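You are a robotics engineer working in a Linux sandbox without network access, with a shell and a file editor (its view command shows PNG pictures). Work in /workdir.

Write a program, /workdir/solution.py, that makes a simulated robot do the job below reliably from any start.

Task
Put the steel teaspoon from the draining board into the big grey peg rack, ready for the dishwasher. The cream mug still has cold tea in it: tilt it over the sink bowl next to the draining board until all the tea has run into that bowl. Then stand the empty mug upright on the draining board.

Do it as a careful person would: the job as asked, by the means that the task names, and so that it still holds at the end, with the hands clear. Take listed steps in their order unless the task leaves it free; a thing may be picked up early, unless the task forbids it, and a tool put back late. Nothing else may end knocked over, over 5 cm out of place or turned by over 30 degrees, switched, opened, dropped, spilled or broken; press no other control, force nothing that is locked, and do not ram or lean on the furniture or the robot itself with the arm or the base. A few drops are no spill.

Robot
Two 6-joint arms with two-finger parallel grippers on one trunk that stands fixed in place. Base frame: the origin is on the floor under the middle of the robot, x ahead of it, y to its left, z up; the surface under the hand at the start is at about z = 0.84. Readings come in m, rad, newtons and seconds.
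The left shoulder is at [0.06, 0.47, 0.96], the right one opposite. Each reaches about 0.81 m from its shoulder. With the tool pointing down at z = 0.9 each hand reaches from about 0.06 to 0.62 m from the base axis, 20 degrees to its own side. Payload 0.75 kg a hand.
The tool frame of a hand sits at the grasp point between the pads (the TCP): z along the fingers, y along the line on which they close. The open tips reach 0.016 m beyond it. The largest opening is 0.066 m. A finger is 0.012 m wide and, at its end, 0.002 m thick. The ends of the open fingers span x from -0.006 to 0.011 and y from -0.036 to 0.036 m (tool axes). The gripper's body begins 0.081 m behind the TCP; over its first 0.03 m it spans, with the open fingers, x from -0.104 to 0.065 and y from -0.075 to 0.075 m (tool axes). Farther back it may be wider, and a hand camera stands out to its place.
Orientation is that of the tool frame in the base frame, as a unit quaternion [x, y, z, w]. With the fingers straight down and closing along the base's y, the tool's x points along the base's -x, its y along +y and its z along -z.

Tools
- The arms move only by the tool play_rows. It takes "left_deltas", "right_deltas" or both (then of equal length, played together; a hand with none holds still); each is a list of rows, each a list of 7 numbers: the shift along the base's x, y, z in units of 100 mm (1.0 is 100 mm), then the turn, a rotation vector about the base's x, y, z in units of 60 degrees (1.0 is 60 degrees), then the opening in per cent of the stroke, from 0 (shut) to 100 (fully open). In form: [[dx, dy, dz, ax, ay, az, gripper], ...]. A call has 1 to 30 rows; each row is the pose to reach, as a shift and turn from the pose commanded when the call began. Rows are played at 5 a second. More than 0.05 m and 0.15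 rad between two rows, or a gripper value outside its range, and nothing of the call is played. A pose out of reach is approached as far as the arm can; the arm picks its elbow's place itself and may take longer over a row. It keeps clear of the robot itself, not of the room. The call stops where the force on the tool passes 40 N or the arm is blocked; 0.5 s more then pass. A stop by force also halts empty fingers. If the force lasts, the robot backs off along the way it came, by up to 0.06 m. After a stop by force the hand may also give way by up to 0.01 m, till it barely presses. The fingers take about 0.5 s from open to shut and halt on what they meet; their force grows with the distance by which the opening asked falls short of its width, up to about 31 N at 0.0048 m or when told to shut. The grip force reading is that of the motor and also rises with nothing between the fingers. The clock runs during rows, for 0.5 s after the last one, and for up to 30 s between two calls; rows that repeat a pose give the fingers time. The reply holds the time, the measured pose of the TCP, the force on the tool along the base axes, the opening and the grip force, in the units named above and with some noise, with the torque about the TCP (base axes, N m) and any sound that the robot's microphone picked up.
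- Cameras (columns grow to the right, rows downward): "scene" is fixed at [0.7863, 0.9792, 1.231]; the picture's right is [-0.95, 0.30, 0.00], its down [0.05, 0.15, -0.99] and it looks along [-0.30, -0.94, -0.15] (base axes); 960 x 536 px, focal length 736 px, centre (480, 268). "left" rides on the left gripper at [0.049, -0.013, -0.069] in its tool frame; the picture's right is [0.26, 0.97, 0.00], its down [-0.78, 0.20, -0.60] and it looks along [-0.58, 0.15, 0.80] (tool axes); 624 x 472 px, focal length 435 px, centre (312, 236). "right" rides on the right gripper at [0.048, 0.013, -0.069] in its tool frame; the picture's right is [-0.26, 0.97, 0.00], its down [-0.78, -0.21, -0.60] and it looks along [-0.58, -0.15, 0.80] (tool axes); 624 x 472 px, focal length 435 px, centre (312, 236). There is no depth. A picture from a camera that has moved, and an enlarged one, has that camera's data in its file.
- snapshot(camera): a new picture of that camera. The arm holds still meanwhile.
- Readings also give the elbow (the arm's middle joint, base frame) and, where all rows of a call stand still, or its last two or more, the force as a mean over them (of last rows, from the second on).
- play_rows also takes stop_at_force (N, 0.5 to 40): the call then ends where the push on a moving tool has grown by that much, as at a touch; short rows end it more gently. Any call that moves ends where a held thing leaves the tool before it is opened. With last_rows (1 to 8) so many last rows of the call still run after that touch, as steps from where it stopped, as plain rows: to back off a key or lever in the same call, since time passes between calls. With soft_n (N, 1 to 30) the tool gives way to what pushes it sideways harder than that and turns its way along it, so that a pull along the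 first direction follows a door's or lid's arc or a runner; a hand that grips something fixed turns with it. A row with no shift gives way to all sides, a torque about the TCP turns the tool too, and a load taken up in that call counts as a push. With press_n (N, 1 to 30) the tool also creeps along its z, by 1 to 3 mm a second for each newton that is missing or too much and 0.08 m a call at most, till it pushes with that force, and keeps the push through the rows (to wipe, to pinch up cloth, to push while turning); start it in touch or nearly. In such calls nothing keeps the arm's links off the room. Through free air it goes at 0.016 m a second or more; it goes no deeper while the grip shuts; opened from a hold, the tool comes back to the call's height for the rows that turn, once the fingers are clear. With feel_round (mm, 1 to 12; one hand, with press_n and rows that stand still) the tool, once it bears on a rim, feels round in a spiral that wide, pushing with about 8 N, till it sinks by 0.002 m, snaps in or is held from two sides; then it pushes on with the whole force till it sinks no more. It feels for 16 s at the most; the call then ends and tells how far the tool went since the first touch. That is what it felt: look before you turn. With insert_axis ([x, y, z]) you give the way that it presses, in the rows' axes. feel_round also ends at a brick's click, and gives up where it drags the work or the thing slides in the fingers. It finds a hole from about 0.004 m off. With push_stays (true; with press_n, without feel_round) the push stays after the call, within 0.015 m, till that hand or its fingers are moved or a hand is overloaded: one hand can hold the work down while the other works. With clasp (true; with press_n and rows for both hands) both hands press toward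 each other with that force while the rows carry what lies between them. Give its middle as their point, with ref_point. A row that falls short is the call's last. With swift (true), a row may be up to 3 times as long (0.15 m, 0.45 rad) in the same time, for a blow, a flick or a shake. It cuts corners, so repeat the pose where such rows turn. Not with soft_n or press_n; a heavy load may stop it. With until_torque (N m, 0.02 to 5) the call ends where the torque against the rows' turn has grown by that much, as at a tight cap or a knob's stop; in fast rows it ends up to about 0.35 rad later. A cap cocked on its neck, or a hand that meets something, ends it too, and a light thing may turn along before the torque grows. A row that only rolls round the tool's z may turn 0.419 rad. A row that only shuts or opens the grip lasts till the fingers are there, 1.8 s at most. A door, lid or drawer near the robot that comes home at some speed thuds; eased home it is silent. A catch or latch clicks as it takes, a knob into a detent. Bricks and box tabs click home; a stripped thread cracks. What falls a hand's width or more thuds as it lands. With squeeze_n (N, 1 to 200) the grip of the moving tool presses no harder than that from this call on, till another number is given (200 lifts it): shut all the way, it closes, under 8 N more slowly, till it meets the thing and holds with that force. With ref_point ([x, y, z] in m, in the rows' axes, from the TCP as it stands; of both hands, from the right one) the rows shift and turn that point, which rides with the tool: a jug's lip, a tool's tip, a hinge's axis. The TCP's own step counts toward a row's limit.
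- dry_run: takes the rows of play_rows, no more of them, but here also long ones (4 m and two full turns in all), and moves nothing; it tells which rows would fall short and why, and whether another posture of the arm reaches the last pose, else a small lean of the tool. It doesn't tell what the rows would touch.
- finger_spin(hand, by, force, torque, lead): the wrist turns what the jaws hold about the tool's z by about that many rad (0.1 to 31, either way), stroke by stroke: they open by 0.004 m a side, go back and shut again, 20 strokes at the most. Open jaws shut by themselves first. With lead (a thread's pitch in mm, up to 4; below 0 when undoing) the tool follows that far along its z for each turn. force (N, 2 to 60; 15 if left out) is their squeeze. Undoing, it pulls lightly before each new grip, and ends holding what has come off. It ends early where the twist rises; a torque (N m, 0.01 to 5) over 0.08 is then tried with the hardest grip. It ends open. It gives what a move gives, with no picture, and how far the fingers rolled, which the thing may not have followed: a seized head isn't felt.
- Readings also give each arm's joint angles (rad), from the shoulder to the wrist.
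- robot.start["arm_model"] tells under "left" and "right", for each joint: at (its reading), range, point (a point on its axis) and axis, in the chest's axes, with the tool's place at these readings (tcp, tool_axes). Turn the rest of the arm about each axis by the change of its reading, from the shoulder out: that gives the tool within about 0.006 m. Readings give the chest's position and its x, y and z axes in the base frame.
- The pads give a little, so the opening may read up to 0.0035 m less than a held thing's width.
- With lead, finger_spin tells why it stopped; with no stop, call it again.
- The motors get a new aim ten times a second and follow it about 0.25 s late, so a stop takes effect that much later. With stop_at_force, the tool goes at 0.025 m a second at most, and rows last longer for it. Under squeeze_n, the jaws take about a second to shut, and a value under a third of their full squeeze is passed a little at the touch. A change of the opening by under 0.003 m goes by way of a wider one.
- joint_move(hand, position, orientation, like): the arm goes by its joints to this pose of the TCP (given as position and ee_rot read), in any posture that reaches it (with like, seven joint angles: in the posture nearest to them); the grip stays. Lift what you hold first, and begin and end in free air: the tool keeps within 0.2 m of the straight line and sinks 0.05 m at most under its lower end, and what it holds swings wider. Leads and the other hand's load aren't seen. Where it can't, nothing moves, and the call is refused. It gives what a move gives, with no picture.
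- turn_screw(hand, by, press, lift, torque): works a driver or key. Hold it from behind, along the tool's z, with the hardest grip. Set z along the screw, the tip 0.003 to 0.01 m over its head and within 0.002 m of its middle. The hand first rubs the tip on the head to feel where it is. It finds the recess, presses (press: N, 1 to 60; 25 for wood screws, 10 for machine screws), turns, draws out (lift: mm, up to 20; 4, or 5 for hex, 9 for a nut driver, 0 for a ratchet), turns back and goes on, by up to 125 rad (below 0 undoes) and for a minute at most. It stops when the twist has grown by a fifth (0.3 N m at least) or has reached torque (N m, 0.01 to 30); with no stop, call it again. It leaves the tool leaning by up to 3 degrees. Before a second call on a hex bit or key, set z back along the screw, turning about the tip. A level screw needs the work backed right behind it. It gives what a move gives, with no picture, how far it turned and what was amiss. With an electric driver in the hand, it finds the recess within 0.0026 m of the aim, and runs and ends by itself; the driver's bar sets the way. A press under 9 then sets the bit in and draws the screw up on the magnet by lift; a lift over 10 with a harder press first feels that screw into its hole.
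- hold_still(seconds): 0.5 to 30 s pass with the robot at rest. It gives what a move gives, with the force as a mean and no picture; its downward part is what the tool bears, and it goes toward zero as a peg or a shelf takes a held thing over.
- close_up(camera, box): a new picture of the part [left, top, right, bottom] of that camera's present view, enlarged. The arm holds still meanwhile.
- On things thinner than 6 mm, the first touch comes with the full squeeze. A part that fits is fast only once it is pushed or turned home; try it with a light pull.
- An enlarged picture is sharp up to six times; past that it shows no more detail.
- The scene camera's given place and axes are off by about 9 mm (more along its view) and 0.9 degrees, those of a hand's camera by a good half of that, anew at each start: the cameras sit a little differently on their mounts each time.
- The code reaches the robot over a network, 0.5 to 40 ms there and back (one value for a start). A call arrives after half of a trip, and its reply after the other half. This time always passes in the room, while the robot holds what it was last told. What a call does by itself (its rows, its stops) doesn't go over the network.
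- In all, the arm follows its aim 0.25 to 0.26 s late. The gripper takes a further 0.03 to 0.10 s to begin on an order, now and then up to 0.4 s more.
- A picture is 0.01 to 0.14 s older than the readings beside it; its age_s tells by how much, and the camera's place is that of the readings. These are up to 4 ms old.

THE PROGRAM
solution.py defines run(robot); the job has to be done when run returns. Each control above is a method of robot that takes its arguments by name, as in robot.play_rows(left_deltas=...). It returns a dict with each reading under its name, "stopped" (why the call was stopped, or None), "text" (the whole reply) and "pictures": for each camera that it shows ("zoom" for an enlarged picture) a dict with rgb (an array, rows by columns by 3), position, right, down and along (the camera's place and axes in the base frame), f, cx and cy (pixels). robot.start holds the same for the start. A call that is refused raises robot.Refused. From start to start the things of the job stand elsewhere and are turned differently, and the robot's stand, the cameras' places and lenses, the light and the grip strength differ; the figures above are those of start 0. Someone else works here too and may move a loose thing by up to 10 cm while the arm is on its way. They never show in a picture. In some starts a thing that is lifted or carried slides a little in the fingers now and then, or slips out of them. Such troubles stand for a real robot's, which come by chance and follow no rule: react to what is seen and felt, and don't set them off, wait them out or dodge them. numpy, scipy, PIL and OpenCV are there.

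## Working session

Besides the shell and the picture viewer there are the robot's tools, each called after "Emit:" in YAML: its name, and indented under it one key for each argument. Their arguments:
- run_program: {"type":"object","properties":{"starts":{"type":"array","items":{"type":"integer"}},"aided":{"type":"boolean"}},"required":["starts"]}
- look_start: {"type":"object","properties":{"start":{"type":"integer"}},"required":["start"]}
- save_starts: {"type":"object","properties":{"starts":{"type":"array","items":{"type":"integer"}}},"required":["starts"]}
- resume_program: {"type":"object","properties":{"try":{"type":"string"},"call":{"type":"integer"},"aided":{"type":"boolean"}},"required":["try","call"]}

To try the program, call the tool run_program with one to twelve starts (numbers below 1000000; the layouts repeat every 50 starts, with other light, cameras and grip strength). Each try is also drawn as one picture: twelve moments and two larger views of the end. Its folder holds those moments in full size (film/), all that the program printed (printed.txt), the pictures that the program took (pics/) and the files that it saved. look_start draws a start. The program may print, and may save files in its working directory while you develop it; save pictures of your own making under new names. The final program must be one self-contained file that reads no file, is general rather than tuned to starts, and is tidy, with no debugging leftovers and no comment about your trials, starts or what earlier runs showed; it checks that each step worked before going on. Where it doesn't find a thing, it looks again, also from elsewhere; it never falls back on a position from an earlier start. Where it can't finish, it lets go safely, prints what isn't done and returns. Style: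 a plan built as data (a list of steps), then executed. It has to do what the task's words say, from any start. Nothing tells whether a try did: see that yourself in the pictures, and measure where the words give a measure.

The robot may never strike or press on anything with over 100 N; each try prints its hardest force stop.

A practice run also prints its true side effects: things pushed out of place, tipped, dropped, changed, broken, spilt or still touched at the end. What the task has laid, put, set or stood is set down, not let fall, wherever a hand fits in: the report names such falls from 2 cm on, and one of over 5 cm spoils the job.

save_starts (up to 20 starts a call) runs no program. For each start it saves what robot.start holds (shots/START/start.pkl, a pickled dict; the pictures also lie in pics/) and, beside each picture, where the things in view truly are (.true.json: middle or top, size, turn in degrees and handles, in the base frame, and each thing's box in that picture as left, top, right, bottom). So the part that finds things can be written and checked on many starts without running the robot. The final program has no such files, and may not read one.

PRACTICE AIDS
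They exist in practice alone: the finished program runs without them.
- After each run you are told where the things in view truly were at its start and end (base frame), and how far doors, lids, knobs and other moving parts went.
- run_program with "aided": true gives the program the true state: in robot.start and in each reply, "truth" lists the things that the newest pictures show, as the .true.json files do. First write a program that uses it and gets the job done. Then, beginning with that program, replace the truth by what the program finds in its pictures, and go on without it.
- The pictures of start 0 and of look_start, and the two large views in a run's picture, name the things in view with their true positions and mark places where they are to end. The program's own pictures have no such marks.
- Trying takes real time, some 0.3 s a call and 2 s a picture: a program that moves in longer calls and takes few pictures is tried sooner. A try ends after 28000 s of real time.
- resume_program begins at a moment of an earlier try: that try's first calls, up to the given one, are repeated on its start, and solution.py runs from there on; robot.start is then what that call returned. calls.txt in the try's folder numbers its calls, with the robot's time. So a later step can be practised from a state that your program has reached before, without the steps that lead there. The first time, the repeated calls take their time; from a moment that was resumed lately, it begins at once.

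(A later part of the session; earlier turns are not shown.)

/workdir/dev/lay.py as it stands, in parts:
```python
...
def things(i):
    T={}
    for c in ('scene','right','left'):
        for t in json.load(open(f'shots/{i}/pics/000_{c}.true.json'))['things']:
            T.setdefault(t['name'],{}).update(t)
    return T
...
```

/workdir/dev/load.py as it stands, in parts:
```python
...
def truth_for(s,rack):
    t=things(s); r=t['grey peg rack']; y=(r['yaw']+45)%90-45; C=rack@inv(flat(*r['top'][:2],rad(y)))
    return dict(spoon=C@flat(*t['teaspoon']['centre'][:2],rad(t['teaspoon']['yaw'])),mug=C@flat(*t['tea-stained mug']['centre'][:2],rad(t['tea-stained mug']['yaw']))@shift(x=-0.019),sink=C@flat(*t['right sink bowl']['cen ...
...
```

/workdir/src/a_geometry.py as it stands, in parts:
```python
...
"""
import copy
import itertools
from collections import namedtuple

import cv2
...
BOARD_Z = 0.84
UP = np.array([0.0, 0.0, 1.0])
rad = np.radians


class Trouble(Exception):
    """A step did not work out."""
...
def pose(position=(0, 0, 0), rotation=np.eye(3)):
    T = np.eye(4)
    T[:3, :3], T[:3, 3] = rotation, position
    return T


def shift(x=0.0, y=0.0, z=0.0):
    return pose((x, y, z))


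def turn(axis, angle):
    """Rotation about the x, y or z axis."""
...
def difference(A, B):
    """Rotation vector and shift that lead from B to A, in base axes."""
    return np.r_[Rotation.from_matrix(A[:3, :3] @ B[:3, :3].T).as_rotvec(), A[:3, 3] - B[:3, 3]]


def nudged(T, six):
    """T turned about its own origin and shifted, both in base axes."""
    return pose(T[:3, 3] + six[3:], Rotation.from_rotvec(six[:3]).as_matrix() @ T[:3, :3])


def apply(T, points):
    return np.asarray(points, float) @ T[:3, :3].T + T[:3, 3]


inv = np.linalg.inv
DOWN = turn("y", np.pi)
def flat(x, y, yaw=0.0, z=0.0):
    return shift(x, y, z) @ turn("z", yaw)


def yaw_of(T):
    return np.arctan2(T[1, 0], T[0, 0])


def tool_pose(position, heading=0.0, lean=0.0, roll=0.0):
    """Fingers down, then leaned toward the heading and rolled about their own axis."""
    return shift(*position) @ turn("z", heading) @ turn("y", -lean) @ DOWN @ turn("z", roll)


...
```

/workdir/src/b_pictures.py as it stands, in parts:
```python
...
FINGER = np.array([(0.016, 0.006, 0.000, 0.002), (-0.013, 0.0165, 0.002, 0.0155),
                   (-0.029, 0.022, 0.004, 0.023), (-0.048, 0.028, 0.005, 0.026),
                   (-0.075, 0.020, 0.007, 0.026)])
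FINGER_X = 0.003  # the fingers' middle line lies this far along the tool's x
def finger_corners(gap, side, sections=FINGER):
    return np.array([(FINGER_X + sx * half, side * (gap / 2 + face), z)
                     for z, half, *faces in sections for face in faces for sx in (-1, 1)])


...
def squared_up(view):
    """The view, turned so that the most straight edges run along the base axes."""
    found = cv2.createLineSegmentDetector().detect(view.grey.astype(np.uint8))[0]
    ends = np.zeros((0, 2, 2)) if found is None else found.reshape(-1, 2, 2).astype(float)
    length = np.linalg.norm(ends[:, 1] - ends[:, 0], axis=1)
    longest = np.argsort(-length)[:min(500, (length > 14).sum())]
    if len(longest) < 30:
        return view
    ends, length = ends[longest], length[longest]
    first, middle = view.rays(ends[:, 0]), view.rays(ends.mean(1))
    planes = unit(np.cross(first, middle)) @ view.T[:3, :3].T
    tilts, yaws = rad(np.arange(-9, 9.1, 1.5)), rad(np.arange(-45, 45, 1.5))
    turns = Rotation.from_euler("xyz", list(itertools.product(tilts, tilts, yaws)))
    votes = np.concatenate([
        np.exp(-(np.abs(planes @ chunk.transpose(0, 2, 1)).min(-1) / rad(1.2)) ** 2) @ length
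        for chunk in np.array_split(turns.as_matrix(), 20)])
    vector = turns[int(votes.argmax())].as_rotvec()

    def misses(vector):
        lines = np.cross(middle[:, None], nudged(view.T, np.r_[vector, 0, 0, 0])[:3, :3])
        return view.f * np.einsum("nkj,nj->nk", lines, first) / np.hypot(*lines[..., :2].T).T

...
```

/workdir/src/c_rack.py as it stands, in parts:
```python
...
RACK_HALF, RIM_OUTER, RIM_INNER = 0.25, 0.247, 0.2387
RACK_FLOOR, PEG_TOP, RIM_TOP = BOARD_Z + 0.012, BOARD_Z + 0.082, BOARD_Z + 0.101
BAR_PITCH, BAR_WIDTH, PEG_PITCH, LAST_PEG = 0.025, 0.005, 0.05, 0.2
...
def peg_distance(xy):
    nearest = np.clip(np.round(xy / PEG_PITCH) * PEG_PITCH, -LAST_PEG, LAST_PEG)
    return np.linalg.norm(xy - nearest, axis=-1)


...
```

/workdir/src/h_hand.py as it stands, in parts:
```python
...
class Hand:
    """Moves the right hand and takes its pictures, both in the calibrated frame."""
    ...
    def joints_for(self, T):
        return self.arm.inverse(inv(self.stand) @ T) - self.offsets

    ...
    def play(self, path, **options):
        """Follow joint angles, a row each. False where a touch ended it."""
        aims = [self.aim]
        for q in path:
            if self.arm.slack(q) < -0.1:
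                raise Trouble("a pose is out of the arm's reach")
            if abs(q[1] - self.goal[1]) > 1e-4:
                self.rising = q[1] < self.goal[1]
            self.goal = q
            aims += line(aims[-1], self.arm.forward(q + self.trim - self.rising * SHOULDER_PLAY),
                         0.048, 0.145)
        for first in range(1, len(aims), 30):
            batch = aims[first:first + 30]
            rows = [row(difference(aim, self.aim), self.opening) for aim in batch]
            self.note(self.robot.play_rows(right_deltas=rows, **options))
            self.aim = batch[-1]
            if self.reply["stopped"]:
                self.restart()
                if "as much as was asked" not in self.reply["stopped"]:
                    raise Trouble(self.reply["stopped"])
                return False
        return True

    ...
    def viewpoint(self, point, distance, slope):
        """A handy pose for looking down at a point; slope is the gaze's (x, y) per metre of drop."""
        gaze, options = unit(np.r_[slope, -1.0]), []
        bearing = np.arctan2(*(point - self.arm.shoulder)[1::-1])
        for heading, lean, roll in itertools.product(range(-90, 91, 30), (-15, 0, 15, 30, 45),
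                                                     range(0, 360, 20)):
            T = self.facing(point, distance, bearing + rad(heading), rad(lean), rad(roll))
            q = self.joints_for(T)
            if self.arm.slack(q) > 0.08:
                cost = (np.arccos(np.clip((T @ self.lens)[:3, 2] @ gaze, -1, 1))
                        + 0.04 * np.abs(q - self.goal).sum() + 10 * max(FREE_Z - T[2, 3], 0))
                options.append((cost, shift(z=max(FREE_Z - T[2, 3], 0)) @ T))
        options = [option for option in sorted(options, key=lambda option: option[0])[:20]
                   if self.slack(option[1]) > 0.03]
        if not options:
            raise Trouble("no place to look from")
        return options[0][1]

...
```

View /workdir/dev/m1.png

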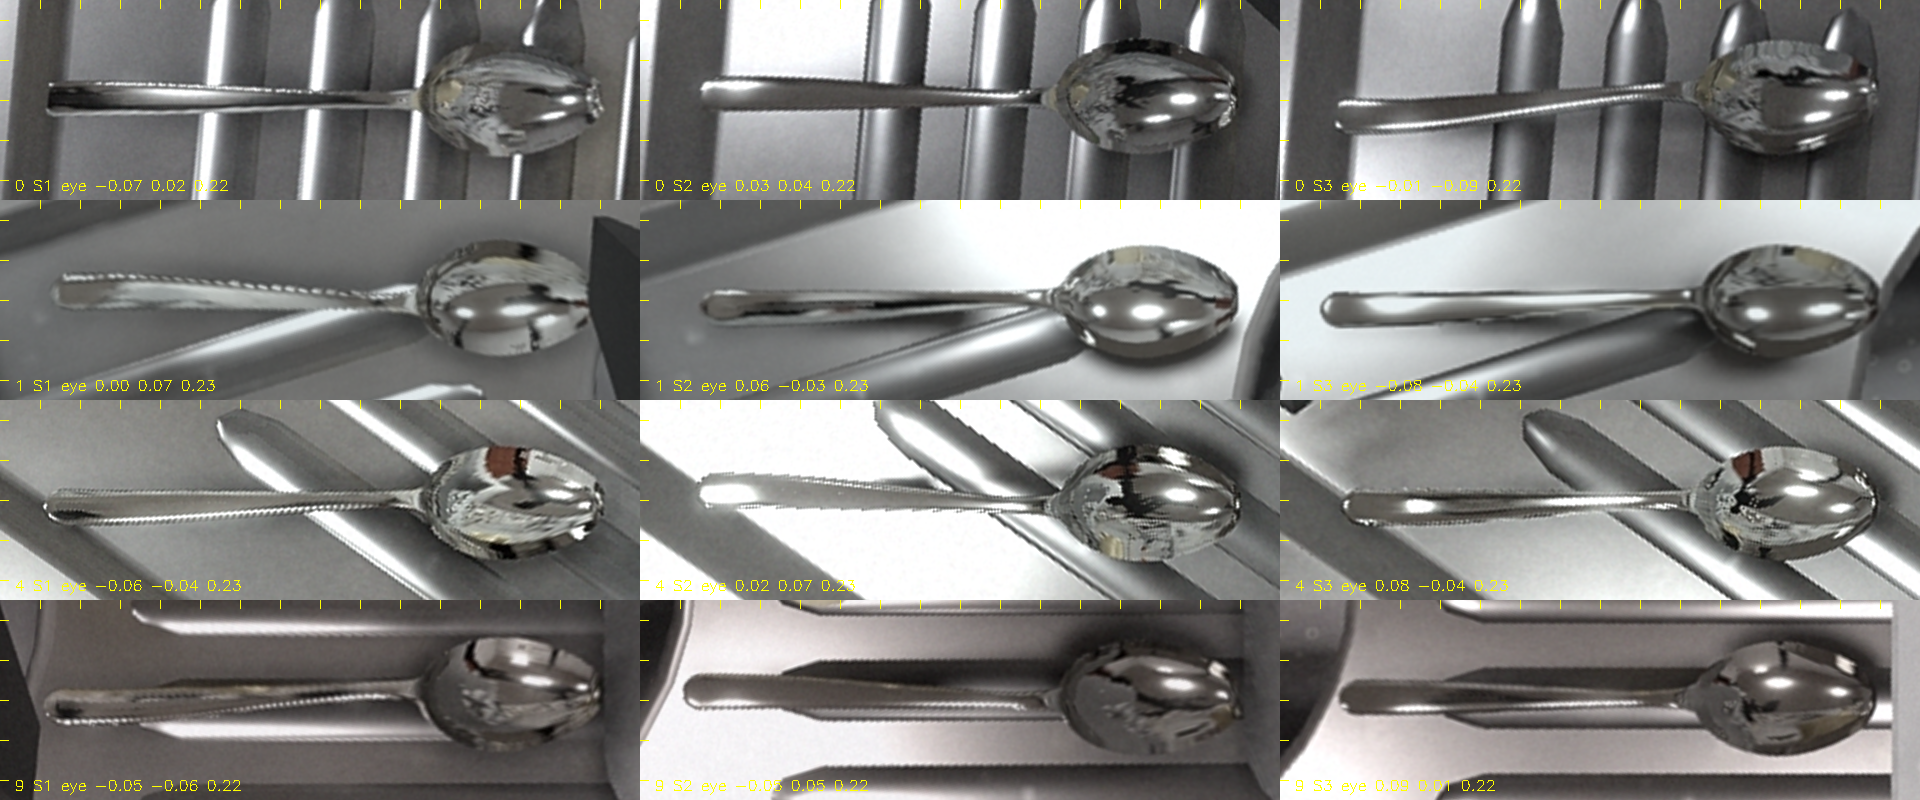

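View /workdir/dev/m2.png

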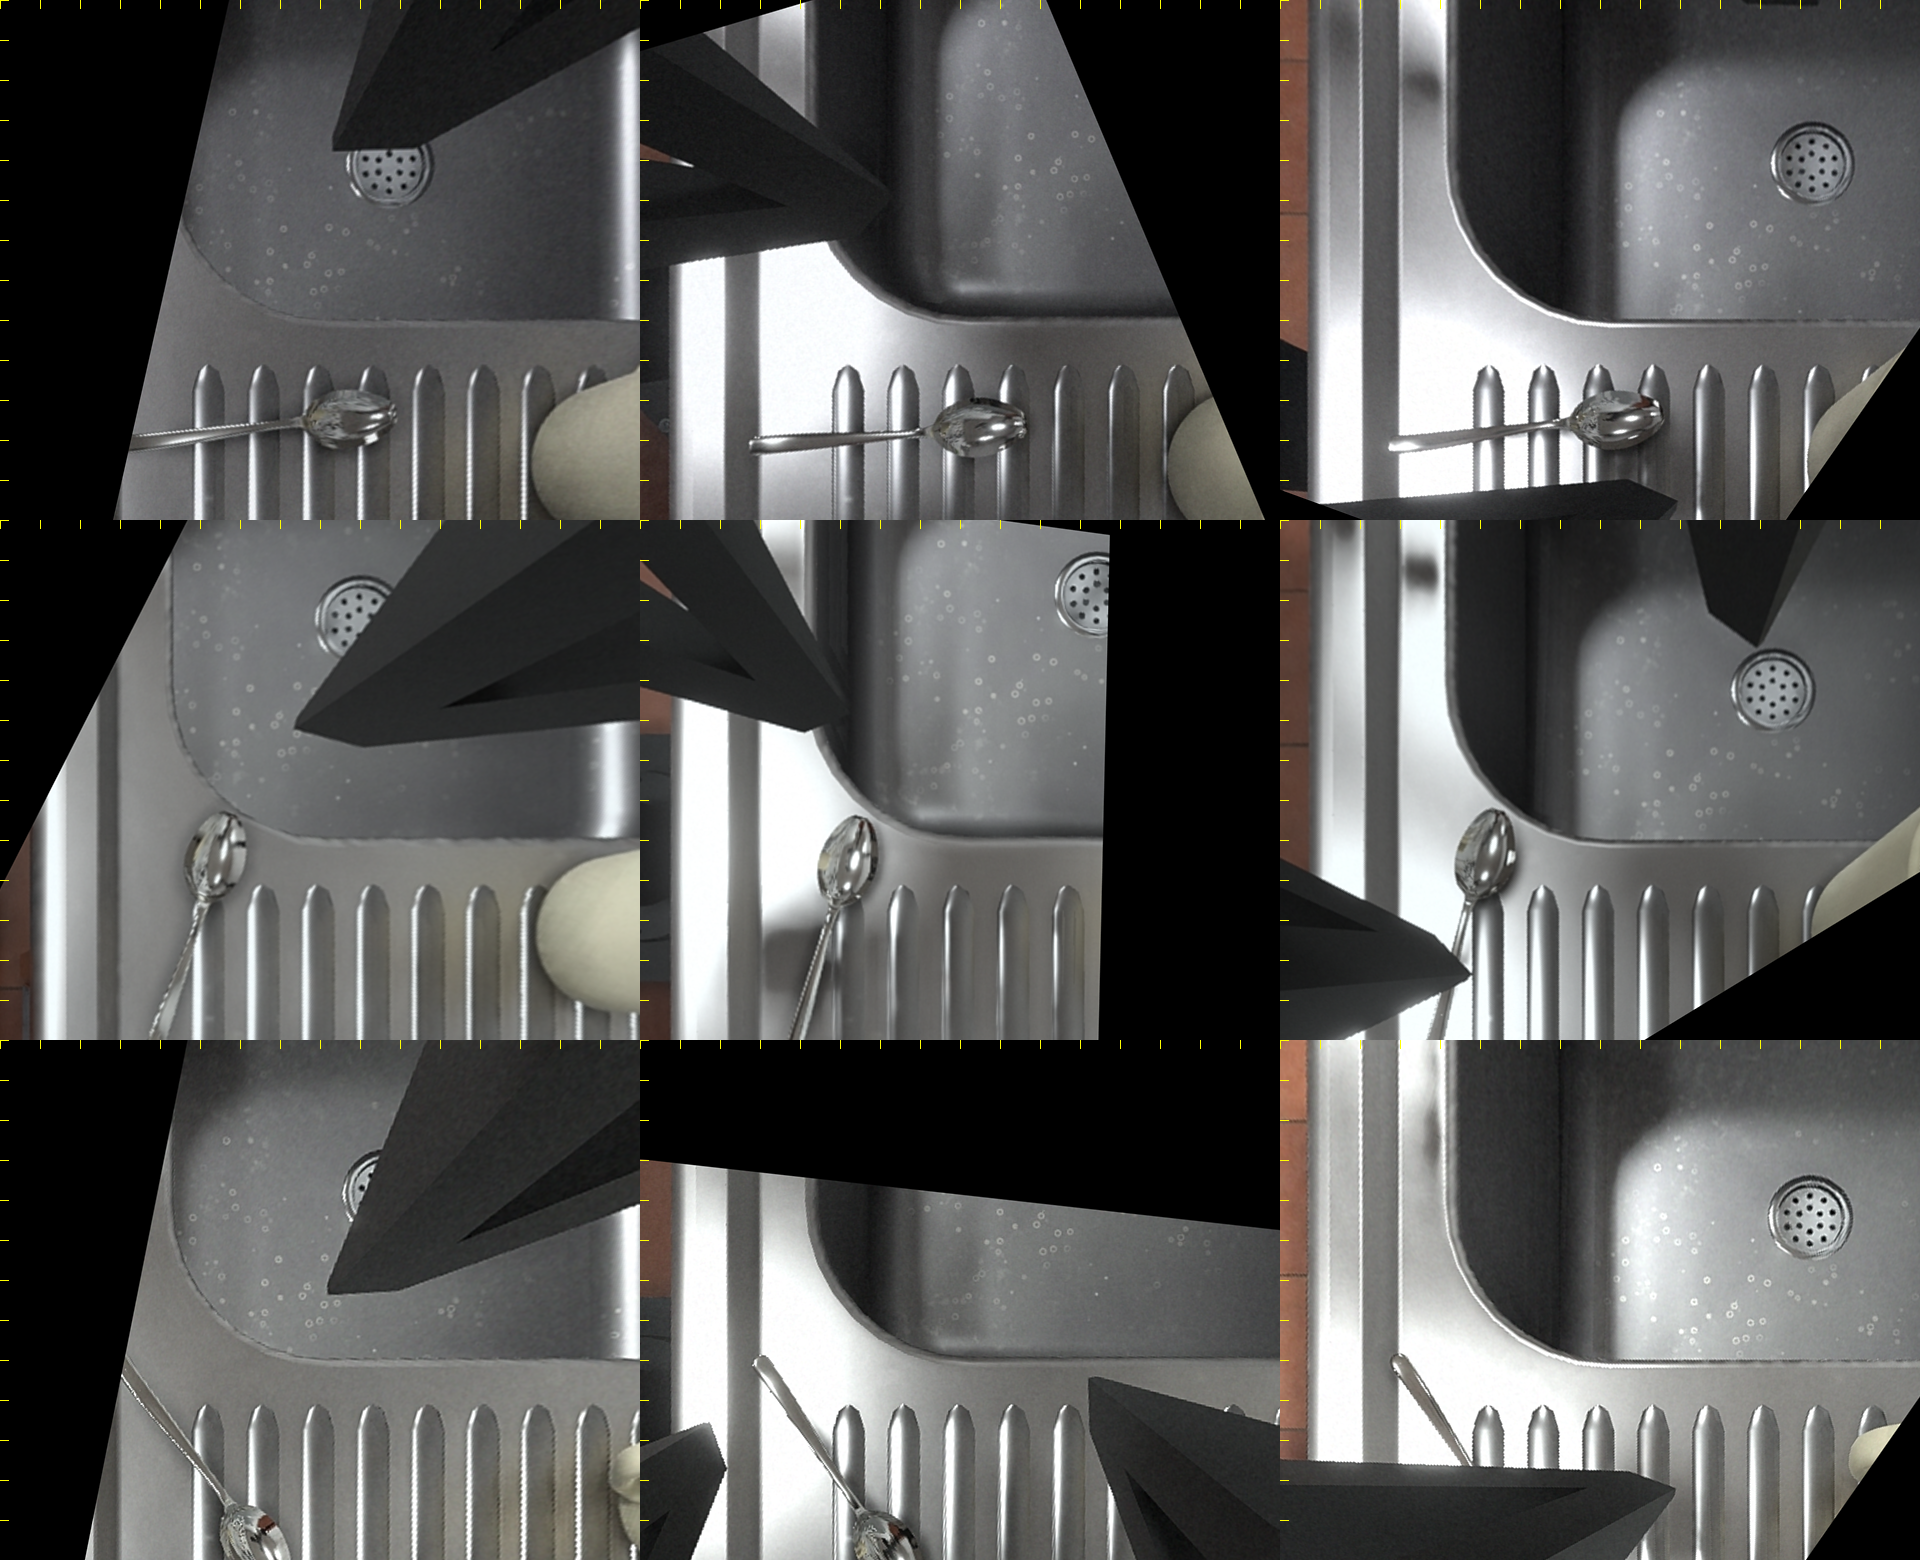

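```bash
cd /workdir; cat > src/d_shapes.py <<'EOF'
# ---------------------------------------------------------------- shapes of the things

# Each thing has a frame on the floor below it. The mug's x points to its handle and the spoon's
# to its bowl. The sink's frame lies where its near edges meet, with the bowl at x, y > 0.
MUG_OUTER, MUG_INNER, MUG_TOP = 0.039, 0.0345, BOARD_Z + 0.095
MUG_HANDLE = np.array([(MUG_OUTER, -0.008, BOARD_Z + 0.018), (0.078, 0.008, BOARD_Z + 0.083)])
SINK_SIZE, SINK_ROUNDING, SINK_Z = 0.5, 0.077, BOARD_Z - 0.002
BOARD_END = -0.03  # where the draining board ends, in the sink's frame
SPOON_X = np.array([-0.068, -0.066, -0.05, -0.03, -0.01, 0.01, 0.018, 0.025])
SPOON_HALF = np.array([0.002, 0.0043, 0.0043, 0.0038, 0.003, 0.0024, 0.0026, 0.004])
SPOON_Z = BOARD_Z + np.array([0.001, 0.001, 0.003, 0.0055, 0.009, 0.012, 0.012, 0.011])
BOWL_X, BOWL_AXES, BOWL_Z = 0.047, np.array([0.0225, 0.0145]), BOARD_Z + 0.01


def ring(radii, z, count=36):
    """Points round an ellipse, anticlockwise."""
    angles = np.arange(count) * 2 * np.pi / count
    return np.c_[radii * np.c_[np.cos(angles), np.sin(angles)], np.full(count, z)]


def box_points(low, high, step=0.012):
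    """Points on the faces of a box."""
    ticks = [np.linspace(a, b, int((b - a) / step) + 2) for a, b in zip(low, high)]
    grid = np.stack(np.meshgrid(*ticks), -1).reshape(-1, 3)
    return grid[(np.isclose(grid, low) | np.isclose(grid, high)).any(1)]


def box_distance(points, low, high):
    beyond = np.maximum(low - points, points - high)
    return np.linalg.norm(np.maximum(beyond, 0), axis=-1) + np.minimum(beyond.max(-1), 0)


MUG_POINTS = np.concatenate([ring(MUG_OUTER, BOARD_Z), ring(MUG_OUTER, MUG_TOP),
                             box_points(*MUG_HANDLE, 0.03)])
SPOON_POINTS = np.concatenate([np.c_[SPOON_X, 0 * SPOON_X, SPOON_Z],
                               ring(BOWL_AXES, BOWL_Z, 12) + (BOWL_X, 0, 0),
                               ring(BOWL_AXES / 2, BOARD_Z + 0.002, 6) + (BOWL_X, 0, 0)])
# The gripper behind its fingers: rail, hand camera, second camera, motor.
BODY_POINTS = np.concatenate([box_points(*box) for box in (
    [(-0.025, -0.077, -0.1), (0.03, 0.077, -0.075)], [(0.03, 0, -0.097), (0.066, 0.026, -0.067)],
    [(-0.115, -0.023, -0.137), (-0.04, 0.023, -0.09)], [(-0.035, -0.035, -0.22), (0.035, 0.035, -0.1)])])
FINGER_SLICES = np.array([np.interp(np.arange(-0.016, 0.076, 0.004), -FINGER[:, 0], column)
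                          for column in FINGER.T]).T
TIPS = shift(-FINGER_X, 0, -FINGER[0, 0])  # from the point between the fingertips to the tool


@functools.lru_cache(64)
def finger_points(gap):
    corners = [finger_corners(gap, side, FINGER_SLICES) for side in (-1, 1)]
    return np.concatenate([points * (share, 1, 1) + (FINGER_X * (1 - share), 0, 0)
                           for points in corners for share in (1, 0.6, 0.2)])


def hand_points(gap):
    return np.r_[finger_points(gap), BODY_POINTS]


def distance_to_rack(points, rack):
    return box_distance(apply(inv(rack), points), np.array([-RACK_HALF, -RACK_HALF, 0]),
                        np.array([RACK_HALF, RACK_HALF, RIM_TOP])).min()


def distance_in_rack(points):
    """To the pegs and the walls, for points in the rack's frame."""
    wall = np.hypot(np.maximum(RIM_INNER - 0.004 - np.abs(points[:, :2]).max(1), 0),
                    np.maximum(points[:, 2] - RIM_TOP, 0))
    pegs = np.hypot(peg_distance(points[:, :2]), np.maximum(points[:, 2] - PEG_TOP + 0.003, 0))
    return min(wall.min(), pegs.min() - 0.0035)


def distance_to_mug(points, mug):
    local = apply(inv(mug), points)
    wall = box_distance(np.c_[np.hypot(*local[:, :2].T), local[:, 2]], np.array([MUG_INNER, 0]),
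                        np.array([MUG_OUTER, MUG_TOP]))
    return min(wall.min(), box_distance(local, *MUG_HANDLE).min())


EOF
sed -i 's/^import copy$/import copy\nimport functools/' src/a_geometry.py
cat > src/k_planning.py <<'EOF'
# ---------------------------------------------------------------- choosing grasps and paths

SPOON_OPENING = 0.024
HOVER = 0.125  # how far above the spoon the fingers clear the rack and the mug
POUR_ANGLE = rad(118)

Pinch = namedtuple("Pinch", "tool opening frame side")


def lifted(T, height):
    return shift(z=height) @ T


def shortfall(value, wanted):
    return max(1 - value / wanted, 0) ** 2


def spoon_grasp(hand, scene):
    """The pinch of the spoon's handle that keeps clearest of the rack and the mug."""
    options = []
    for along, lean, tilt, roll in itertools.product(
            (-0.04, -0.03, -0.02), range(-35, 26, 10), range(-21, 22, 7), (0, np.pi)):
        T = (scene.spoon @ shift(along) @ turn("x", rad(tilt)) @ turn("y", rad(lean)) @ DOWN
             @ turn("z", roll) @ TIPS)
        T = lifted(T, BOARD_Z - apply(T, finger_points(SPOON_OPENING))[:, 2].min())
        if min(hand.slack(T), hand.slack(lifted(T, HOVER))) < 0.06:
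            continue
        points = apply(T, hand_points(SPOON_OPENING))
        room = min(distance_to_rack(points, scene.rack), distance_to_mug(points, scene.mug))
        cost = (12 * shortfall(room, 0.016) + (tilt / 15) ** 2 + ((lean + 15) / 25) ** 2
                + ((along + 0.035) / 0.02) ** 2 + 0.1 * (roll > 0))
        options.append((cost, room, T))
    if not options or min(options, key=first)[1] < 0.001:
        raise Trouble("no room to grasp the spoon")
    return min(options, key=first)[2]


def spoon_release(hand, scene, held, opening):
    """Where to let go: the spoon along a lane between the pegs, its bowl on the rack's floor."""
    level = pose(rotation=held[:3, :3].T) @ inv(TIPS)
    tilt = np.arcsin(level[2, 1]) * np.sign(level[1, 1])
    poses = []
    for pitch, offset in itertools.product(range(10, 41, 3), np.arange(-0.016, 0.017, 0.004)):
        T = turn("y", rad(pitch)) @ turn("x", -tilt) @ level @ TIPS
        T = shift(offset, 0, RACK_FLOOR - apply(T @ held, SPOON_POINTS)[:, 2].min()) @ T
        T = shift(*-apply(T @ inv(TIPS), (0, 0, 0))[:2] + (offset, 0)) @ T
        room = distance_in_rack(apply(shift(0.025, 0.025) @ T, finger_points(opening)))
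        poses.append((pitch / 10 + 3 * shortfall(room, 0.004), T))
    local, options = min(poses, key=first)[1], []
    cells = np.arange(-3.5, 4) * PEG_PITCH
    for x, y, yaw in itertools.product(cells[:4], cells[3:], np.arange(4) * np.pi / 2):
        T = flat(x, y, yaw) @ local
        inside = np.abs(apply(T @ held, SPOON_POINTS)[:, :2]).max() < LAST_PEG - 0.01
        T = scene.rack @ T
        if inside and min(hand.slack(T), hand.slack(lifted(T, 0.1))) > 0.15:
            way = np.abs(hand.joints_for(T) - hand.goal)
            options.append((way @ (2, 2, 2, 0.5, 0.5, 0.3), T))
    if not options:
        raise Trouble("no place in the rack is in reach")
    return min(options, key=first)[1]


@functools.lru_cache(64)
def rim_pinch(lean):
    """Place of the fingertips (along the rim, from the axis, height) and the gap they close to.

    A leaning finger spans a chord of the mug, so the more it leans, the less deep it goes.
    """
    outline = apply(tool_pose((0, 0, 0), 0, rad(lean)) @ TIPS, finger_points(0.0))
    outline[:, 2] -= outline[:, 2].min()
    for depth in np.arange(0.032, 0.008, -0.001):
        inside = outline[outline[:, 2] <= depth, 0]
        if np.ptp(inside) < 0.046:
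            break
    inner = np.sqrt(MUG_INNER ** 2 - np.ptp(inside) ** 2 / 4)
    height = MUG_TOP - depth + FINGER[0, 1] * np.sin(rad(lean))
    return -(inside.min() + inside.max()) / 2, (inner + MUG_OUTER) / 2, height, MUG_OUTER - inner


def mug_pinches(hand, scene):
    """Pinches of the mug's rim, best first; tool and frame are given in the mug's frame."""
    options = []
    for lean, heading, side, roll in itertools.product(
            range(0, 56, 5), range(0, 360, 10), (-1, 1), (0, np.pi)):
        along, radius, height, gap = rim_pinch(lean)
        frame, opening = turn("z", rad(heading)), round(gap + 0.018, 3)
        tool = frame @ tool_pose((along, side * radius, height), 0, rad(lean), roll) @ TIPS
        T = scene.mug @ tool
        slack = min(hand.slack(T), hand.slack(lifted(T, MUG_TOP - height + 0.025)))
        if slack < 0.04:
            continue
        points = apply(T, hand_points(opening))
        room = min(distance_to_rack(points, scene.rack), 2 * distance_to_mug(points, scene.mug))
        if room > 0.003:
            cost = 6 * shortfall(room, 0.014) + ((lean - 10) / 25) ** 2 + shortfall(slack, 0.3)
            options.append((cost, Pinch(tool, opening, frame, side)))
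    return [pinch for _, pinch in sorted(options, key=first)]


def smooth(hand, poses):
    """The least slack of the joints along the poses; below 0 where a joint would jump."""
    joints = np.array([hand.joints_for(T) for T in poses])
    if np.abs(np.diff(joints, axis=0)).max() > 0.6:
        return -1.0
    return min(hand.arm.slack(q) for q in joints)


def carry(hand, A, B):
    """Poses that take an upright mug from A to B, turned the way round that the wrist allows."""
    yaw = yaw_of(B @ inv(A))
    ways = []
    for angle in (yaw, yaw - np.copysign(2 * np.pi, yaw)):
        change = np.r_[0, 0, angle, B[:3, 3] - A[:3, 3]]
        count = int(max(np.linalg.norm(change[3:]) / 0.015, abs(angle) / 0.1)) + 2
        ways.append([nudged(A, change * k / count) for k in range(count + 1)])
    return next((way for way in ways if smooth(hand, way) > 0.01), None)


def tipping(lip, heading, pinch, step):
    """Tool poses that turn the mug about its lip, the pinched side going up."""
    to_tool = shift(0, pinch.side * MUG_OUTER, -MUG_TOP) @ inv(pinch.frame) @ pinch.tool
    angles = np.linspace(0, POUR_ANGLE, int(POUR_ANGLE / step) + 1)
    heights = np.interp(angles, rad([0, 25, 80]), [MUG_TOP + 0.035, MUG_TOP + 0.035, BOARD_Z + 0.07])
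    return [flat(*lip, heading, z) @ turn("x", pinch.side * angle) @ to_tool
            for angle, z in zip(angles, heights)]


def plan_pour(hand, scene, pinch, start):
    """The way from start to the sink and the tipping there, or None."""
    options, body = [], hand_points(0.02)[::3]
    for x, y, heading in itertools.product((0.075, 0.1, 0.13), (0.075, 0.1, 0.13),
                                           rad(np.arange(0, 360, 15))):
        lip = apply(scene.sink, (x, y, 0))[:2]
        poses = tipping(lip, heading, pinch, rad(12))
        slack = hand.slack(poses[-1]) > 0.08 and smooth(hand, poses)
        if slack < 0.08:
            continue
        points = np.concatenate([np.r_[apply(T, body), apply(T @ inv(pinch.tool), MUG_POINTS)]
                                 for T in poses[::3]])
        room = min(distance_to_rack(points, scene.rack), points[:, 2].min() - BOARD_Z)
        if room > 0.02:
            cost = (3 * shortfall(slack, 0.4) + 3 * shortfall(room, 0.04) + 4 * shortfall(x, 0.12)
                    + 6 * shortfall(y, 0.12) + 0.2 * np.linalg.norm(difference(poses[0], start)))
            options.append((cost, lip, heading))
    for _, lip, heading in sorted(options, key=first)[:12]:
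        poses = tipping(lip, heading, pinch, rad(3))
        way = carry(hand, start, poses[0])
        if way and room_on_way(scene, pinch, way) > 0.004:
            return way, poses
    return None


def room_on_way(scene, pinch, way):
    points = np.r_[hand_points(0.02)[::2], apply(inv(pinch.tool), MUG_POINTS)]
    return min(distance_to_rack(apply(T, points), scene.rack) for T in way)


def plan_stand(hand, scene, pinch, start):
    """The way from start to just above a free place for the mug on the draining board, or None."""
    options, body = [], hand_points(pinch.opening)
    for x, y, yaw in itertools.product(np.arange(0.08, 0.25, 0.04), BOARD_END - np.array(
            [0.045, 0.052, 0.06]), rad(np.arange(0, 360, 15))):
        mug = scene.sink @ flat(x, y, yaw)
        T = mug @ pinch.tool
        slack = min(hand.slack(T), hand.slack(lifted(T, 0.06)))
        if slack > 0.06:
            room = distance_to_rack(np.r_[apply(T, body), apply(mug, MUG_POINTS)], scene.rack)
            cost = (8 * shortfall(room, 0.025) + shortfall(slack, 0.4) + 30 * (y - BOARD_END + 0.06)
                    + 0.2 * np.linalg.norm(difference(T, start)))
            options.append((cost if room > 0.004 else np.inf, T))
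    for cost, T in sorted(options, key=first)[:30]:
        way = cost < np.inf and carry(hand, start, lifted(T, 0.025))
        if way and room_on_way(scene, pinch, way) > 0.004:
            return way
    return None


EOF
python3 - <<'EOF'
s=open('/workdir/src/a_geometry.py').read()
s=s.replace("rad = np.radians\n","rad = np.radians\nfirst = operator.itemgetter(0)\n").replace("import itertools\n","import itertools\nimport operator\n")
open('/workdir/src/a_geometry.py','w').write(s)
s=open('/workdir/src/h_hand.py').read()
s=s.replace("for first in range(1, len(aims), 30):\n            batch = aims[first:first + 30]","for k in range(1, len(aims), 30):\n            batch = aims[k:k + 30]").replace("key=lambda option: option[0]","key=first")
open('/workdir/src/h_hand.py','w').write(s)
s=open('/workdir/src/b_pictures.py').read()
s=s.replace("first, middle =","tips, middle =").replace("np.cross(first, middle)","np.cross(tips, middle)").replace('lines, first)','lines, tips)')
open('/workdir/src/b_pictures.py','w').write(s)
s=open('/workdir/src/c_rack.py').read().replace("key=lambda option: option[0]","key=first")
open('/workdir/src/c_rack.py','w').write(s)
EOF
cat > dev/t20.py <<'EOF'
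exec(open('dev/load.py').read())
from types import SimpleNamespace as NS
for l in range(0,56,5): print(l,(np.array(rim_pinch(l))*1000).round(1))
for s in range(40):
    R=type('R',(),dict(start=pickle.load(open(f'/workdir/shots/{s}/start.pkl','rb')))); h=Hand(R)
    r=things(s)['grey peg rack']; rack=flat(*r['top'][:2],rad((r['yaw']+45)%90-45)); t=truth_for(s,rack); sc=NS(rack=rack,spoon=t['spoon'],mug=t['mug'],sink=t['sink']@shift(-0.256,-0.26))
    t0=time.time(); T=spoon_grasp(h,sc); P=apply(T,hand_points(SPOON_OPENING)); loc=inv(sc.spoon)@T
    h.goal=h.joints_for(T); Rl=spoon_release(h,sc,inv(T)@sc.spoon,0.016); sp=inv(rack)@Rl@inv(T)@sc.spoon
    out=f"{s} spoon room {distance_to_rack(P,rack):.3f} {distance_to_mug(P,sc.mug):.3f} z{loc[:3,2].round(2)} pitch {np.degrees(np.arcsin(-sp[2,0])):.0f} room {distance_in_rack(apply(inv(rack)@Rl,hand_points(0.016))):.4f} tips {(Rl@inv(TIPS))[2,3]:.3f} {time.time()-t0:.1f}s |"
    t0=time.time(); PP=mug_pinches(h,sc); n=0
    for p in PP[:40]:
        n+=1; T=sc.mug@p.tool; pour=plan_pour(h,sc,p,lifted(T,0.025))
        st=pour and plan_stand(h,sc,p,pour[1][0])
        if st: break
    else: print(out,'NONE',len(PP)); continue
    P=apply(T,hand_points(p.opening)); lip=inv(sc.sink)@pour[1][0]@inv(p.tool)@p.frame@shift(0,-p.side*MUG_OUTER); m=st[-1]@inv(p.tool)
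    print(out,f"{len(PP)} #{n} lean {np.degrees(np.arccos(-T[2,2])):.0f} hd {np.degrees(yaw_of(sc.mug@p.frame)):.0f} side {p.side} room {distance_to_rack(P,rack):.3f} {distance_to_mug(P,sc.mug):.3f} lip {lip[:2,3].round(2)} {np.degrees(yaw_of(lip)):.0f} sl {smooth(h,pour[1]):.2f} stand {(inv(sc.sink)@m)[:2,3].round(3)} {distance_to_rack(apply(m,MUG_POINTS),rack):.3f} {time.time()-t0:.1f}s")
EOF
python3 dev/t20.py
```

```text
0 [  0.   34.4 903.    9.3]
5 [  3.3  34.5 903.5   8.9]
10 [  5.9  34.5 904.    8.9]
15 [  9.8  34.3 904.6   9.4]
20 [ 12.2  34.3 905.1   9.5]
25 [ 14.9  33.4 905.5  11.1]
30 [ 17.8  32.4 906.   13.3]
35 [ 17.3  32.7 911.4  12.6]
40 [ 18.3  32.4 915.9  13.2]
45 [ 17.3  33.  921.2  12. ]
50 [ 17.9  32.9 925.6  12.3]
55 [ 18.4  32.8 928.9  12.3]
0 spoon room 0.019 0.098 z[ 0.26  0.   -0.97] pitch 10 room 0.0021 tips 0.869 0.1s | NONE 113
1 spoon room 0.018 0.094 z[-0.09  0.   -1.  ] pitch 13 room 0.0027 tips 0.868 0.1s | NONE 148
2 spoon room 0.046 0.139 z[ 0.26  0.   -0.97] pitch 10 room 0.0021 tips 0.869 0.1s | NONE 104
3 spoon room 0.021 0.075 z[ 0.26 -0.   -0.97] pitch 10 room 0.0021 tips 0.869 0.1s | NONE 21
4 spoon room 0.053 0.131 z[ 0.09  0.12 -0.99] pitch 10 room 0.0021 tips 0.868 0.1s | NONE 3
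5 spoon room 0.041 0.017 z[ 0.26  0.23 -0.94] pitch 10 room 0.0021 tips 0.872 0.1s | NONE 947
6 spoon room 0.015 0.088 z[ 0.09 -0.24 -0.97] pitch 10 room 0.0021 tips 0.870 0.1s | NONE 283
7 spoon room 0.070 0.088 z[ 0.26 -0.   -0.97] pitch 10 room 0.0021 tips 0.869 0.1s | NONE 89
8 spoon room 0.045 0.083 z[ 0.26  0.   -0.97] pitch 10 room 0.0021 tips 0.869 0.1s | NONE 382
9 spoon room 0.043 0.013 z[ 0.26  0.35 -0.9 ] pitch 10 room 0.0021 tips 0.874 0.1s | NONE 293
10 spoon room 0.017 0.071 z[ 0.09  0.   -1.  ] pitch 10 room 0.0021 tips 0.868 0.1s | NONE 107
11 spoon room 0.016 0.020 z[-0.09  0.   -1.  ] pitch 13 room 0.0027 tips 0.870 0.1s | NONE 183
12 spoon room 0.017 0.060 z[ 0.26  0.   -0.97] pitch 10 room 0.0021 tips 0.869 0.1s | NONE 688
13 spoon room 0.078 0.015 z[ 0.26  0.   -0.97] pitch 10 room 0.0021 tips 0.869 0.1s | NONE 597
14 spoon room 0.017 0.059 z[-0.09  0.   -1.  ] pitch 13 room 0.0027 tips 0.870 0.1s | NONE 91
15 spoon room 0.014 0.019 z[-0.09  0.12 -0.99] pitch 13 room 0.0027 tips 0.872 0.1s | NONE 235
16 spoon room 0.021 0.055 z[-0.26 -0.12 -0.96] pitch 10 room -0.0012 tips 0.867 0.1s | 31 #20 lean 50 hd -13 side -1 room 0.005 0.003 lip [0.08 0.08] 60 sl 0.12 stand [ 0.08  -0.075] 0.024 1.2s
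17 spoon room 0.013 0.040 z[-0.09  0.24 -0.97] pitch 13 room 0.0027 tips 0.874 0.1s | NONE 256
18 spoon room 0.021 0.042 z[-0.26  0.   -0.97] pitch 10 room -0.0020 tips 0.869 0.1s | 93 #18 lean 35 hd 28 side 1 room 0.029 0.004 lip [0.07 0.13] 45 sl 0.23 stand [ 0.2   -0.082] 0.024 1.4s
19 spoon room 0.020 0.096 z[-0.09  0.12 -0.99] pitch 13 room 0.0027 tips 0.872 0.1s | NONE 198
20 spoon room 0.045 0.041 z[ 0.26  0.   -0.97] pitch 10 room 0.0021 tips 0.869 0.1s | NONE 363
21 spoon room 0.017 0.027 z[ 0.09  0.   -1.  ] pitch 10 room 0.0021 tips 0.868 0.1s | NONE 178
22 spoon room 0.018 0.077 z[ 0.26  0.   -0.97] pitch 10 room 0.0021 tips 0.869 0.1s | 56 #26 lean 50 hd 23 side -1 room 0.022 0.003 lip [0.1  0.07] 60 sl 0.16 stand [ 0.08  -0.075] 0.024 1.7s
23 spoon room 0.015 0.018 z[ 0.09  0.24 -0.97] pitch 10 room 0.0021 tips 0.871 0.1s | NONE 296
24 spoon room 0.034 0.015 z[-0.09  0.12 -0.99] pitch 13 room 0.0027 tips 0.872 0.1s | NONE 168
25 spoon room 0.017 0.017 z[-0.26 -0.23 -0.94] pitch 10 room -0.0003 tips 0.871 0.1s | NONE 293
26 spoon room 0.045 0.016 z[ 0.26  0.   -0.97] pitch 10 room 0.0021 tips 0.869 0.1s | NONE 444
27 spoon room 0.017 0.046 z[ 0.09  0.   -1.  ] pitch 10 room 0.0021 tips 0.868 0.1s | NONE 190
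28 spoon room 0.049 0.014 z[ 0.26  0.   -0.97] pitch 10 room 0.0021 tips 0.869 0.1s | NONE 473
29 spoon room 0.034 0.039 z[-0.09  0.12 -0.99] pitch 13 room 0.0027 tips 0.872 0.1s | 53 #23 lean 50 hd 9 side -1 room 0.019 0.003 lip [0.1  0.08] 60 sl 0.16 stand [ 0.08  -0.075] 0.031 1.5s
30 spoon room 0.013 0.080 z[ 0.26 -0.12 -0.96] pitch 10 room 0.0021 tips 0.870 0.1s | NONE 98
31 spoon room 0.013 0.017 z[ 0.26  0.12 -0.96] pitch 10 room 0.0021 tips 0.869 0.1s | NONE 175
32 spoon room 0.015 0.015 z[ 0.09  0.36 -0.93] pitch 10 room 0.0021 tips 0.872 0.1s | NONE 443
33 spoon room 0.045 0.024 z[ 0.26  0.   -0.97] pitch 10 room 0.0021 tips 0.869 0.1s | NONE 686
34 spoon room 0.043 0.021 z[ 0.26  0.23 -0.94] pitch 10 room 0.0021 tips 0.872 0.1s | NONE 490
35 spoon room 0.017 0.049 z[-0.26  0.   -0.97] pitch 10 room -0.0012 tips 0.869 0.1s | 30 #14 lean 50 hd 52 side -1 room 0.005 0.003 lip [0.07 0.07] 60 sl 0.12 stand [ 0.08  -0.075] 0.009 0.9s
36 spoon room 0.039 0.039 z[ 0.26  0.   -0.97] pitch 10 room 0.0021 tips 0.867 0.1s | NONE 214
37 spoon room 0.050 0.022 z[ 0.26  0.23 -0.94] pitch 10 room 0.0021 tips 0.872 0.1s | NONE 529
38 spoon room 0.043 0.015 z[ 0.26  0.23 -0.94] pitch 10 room 0.0021 tips 0.872 0.1s | NONE 413
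39 spoon room 0.043 0.021 z[ 0.26  0.23 -0.94] pitch 10 room 0.0021 tips 0.872 0.1s | NONE 760
```

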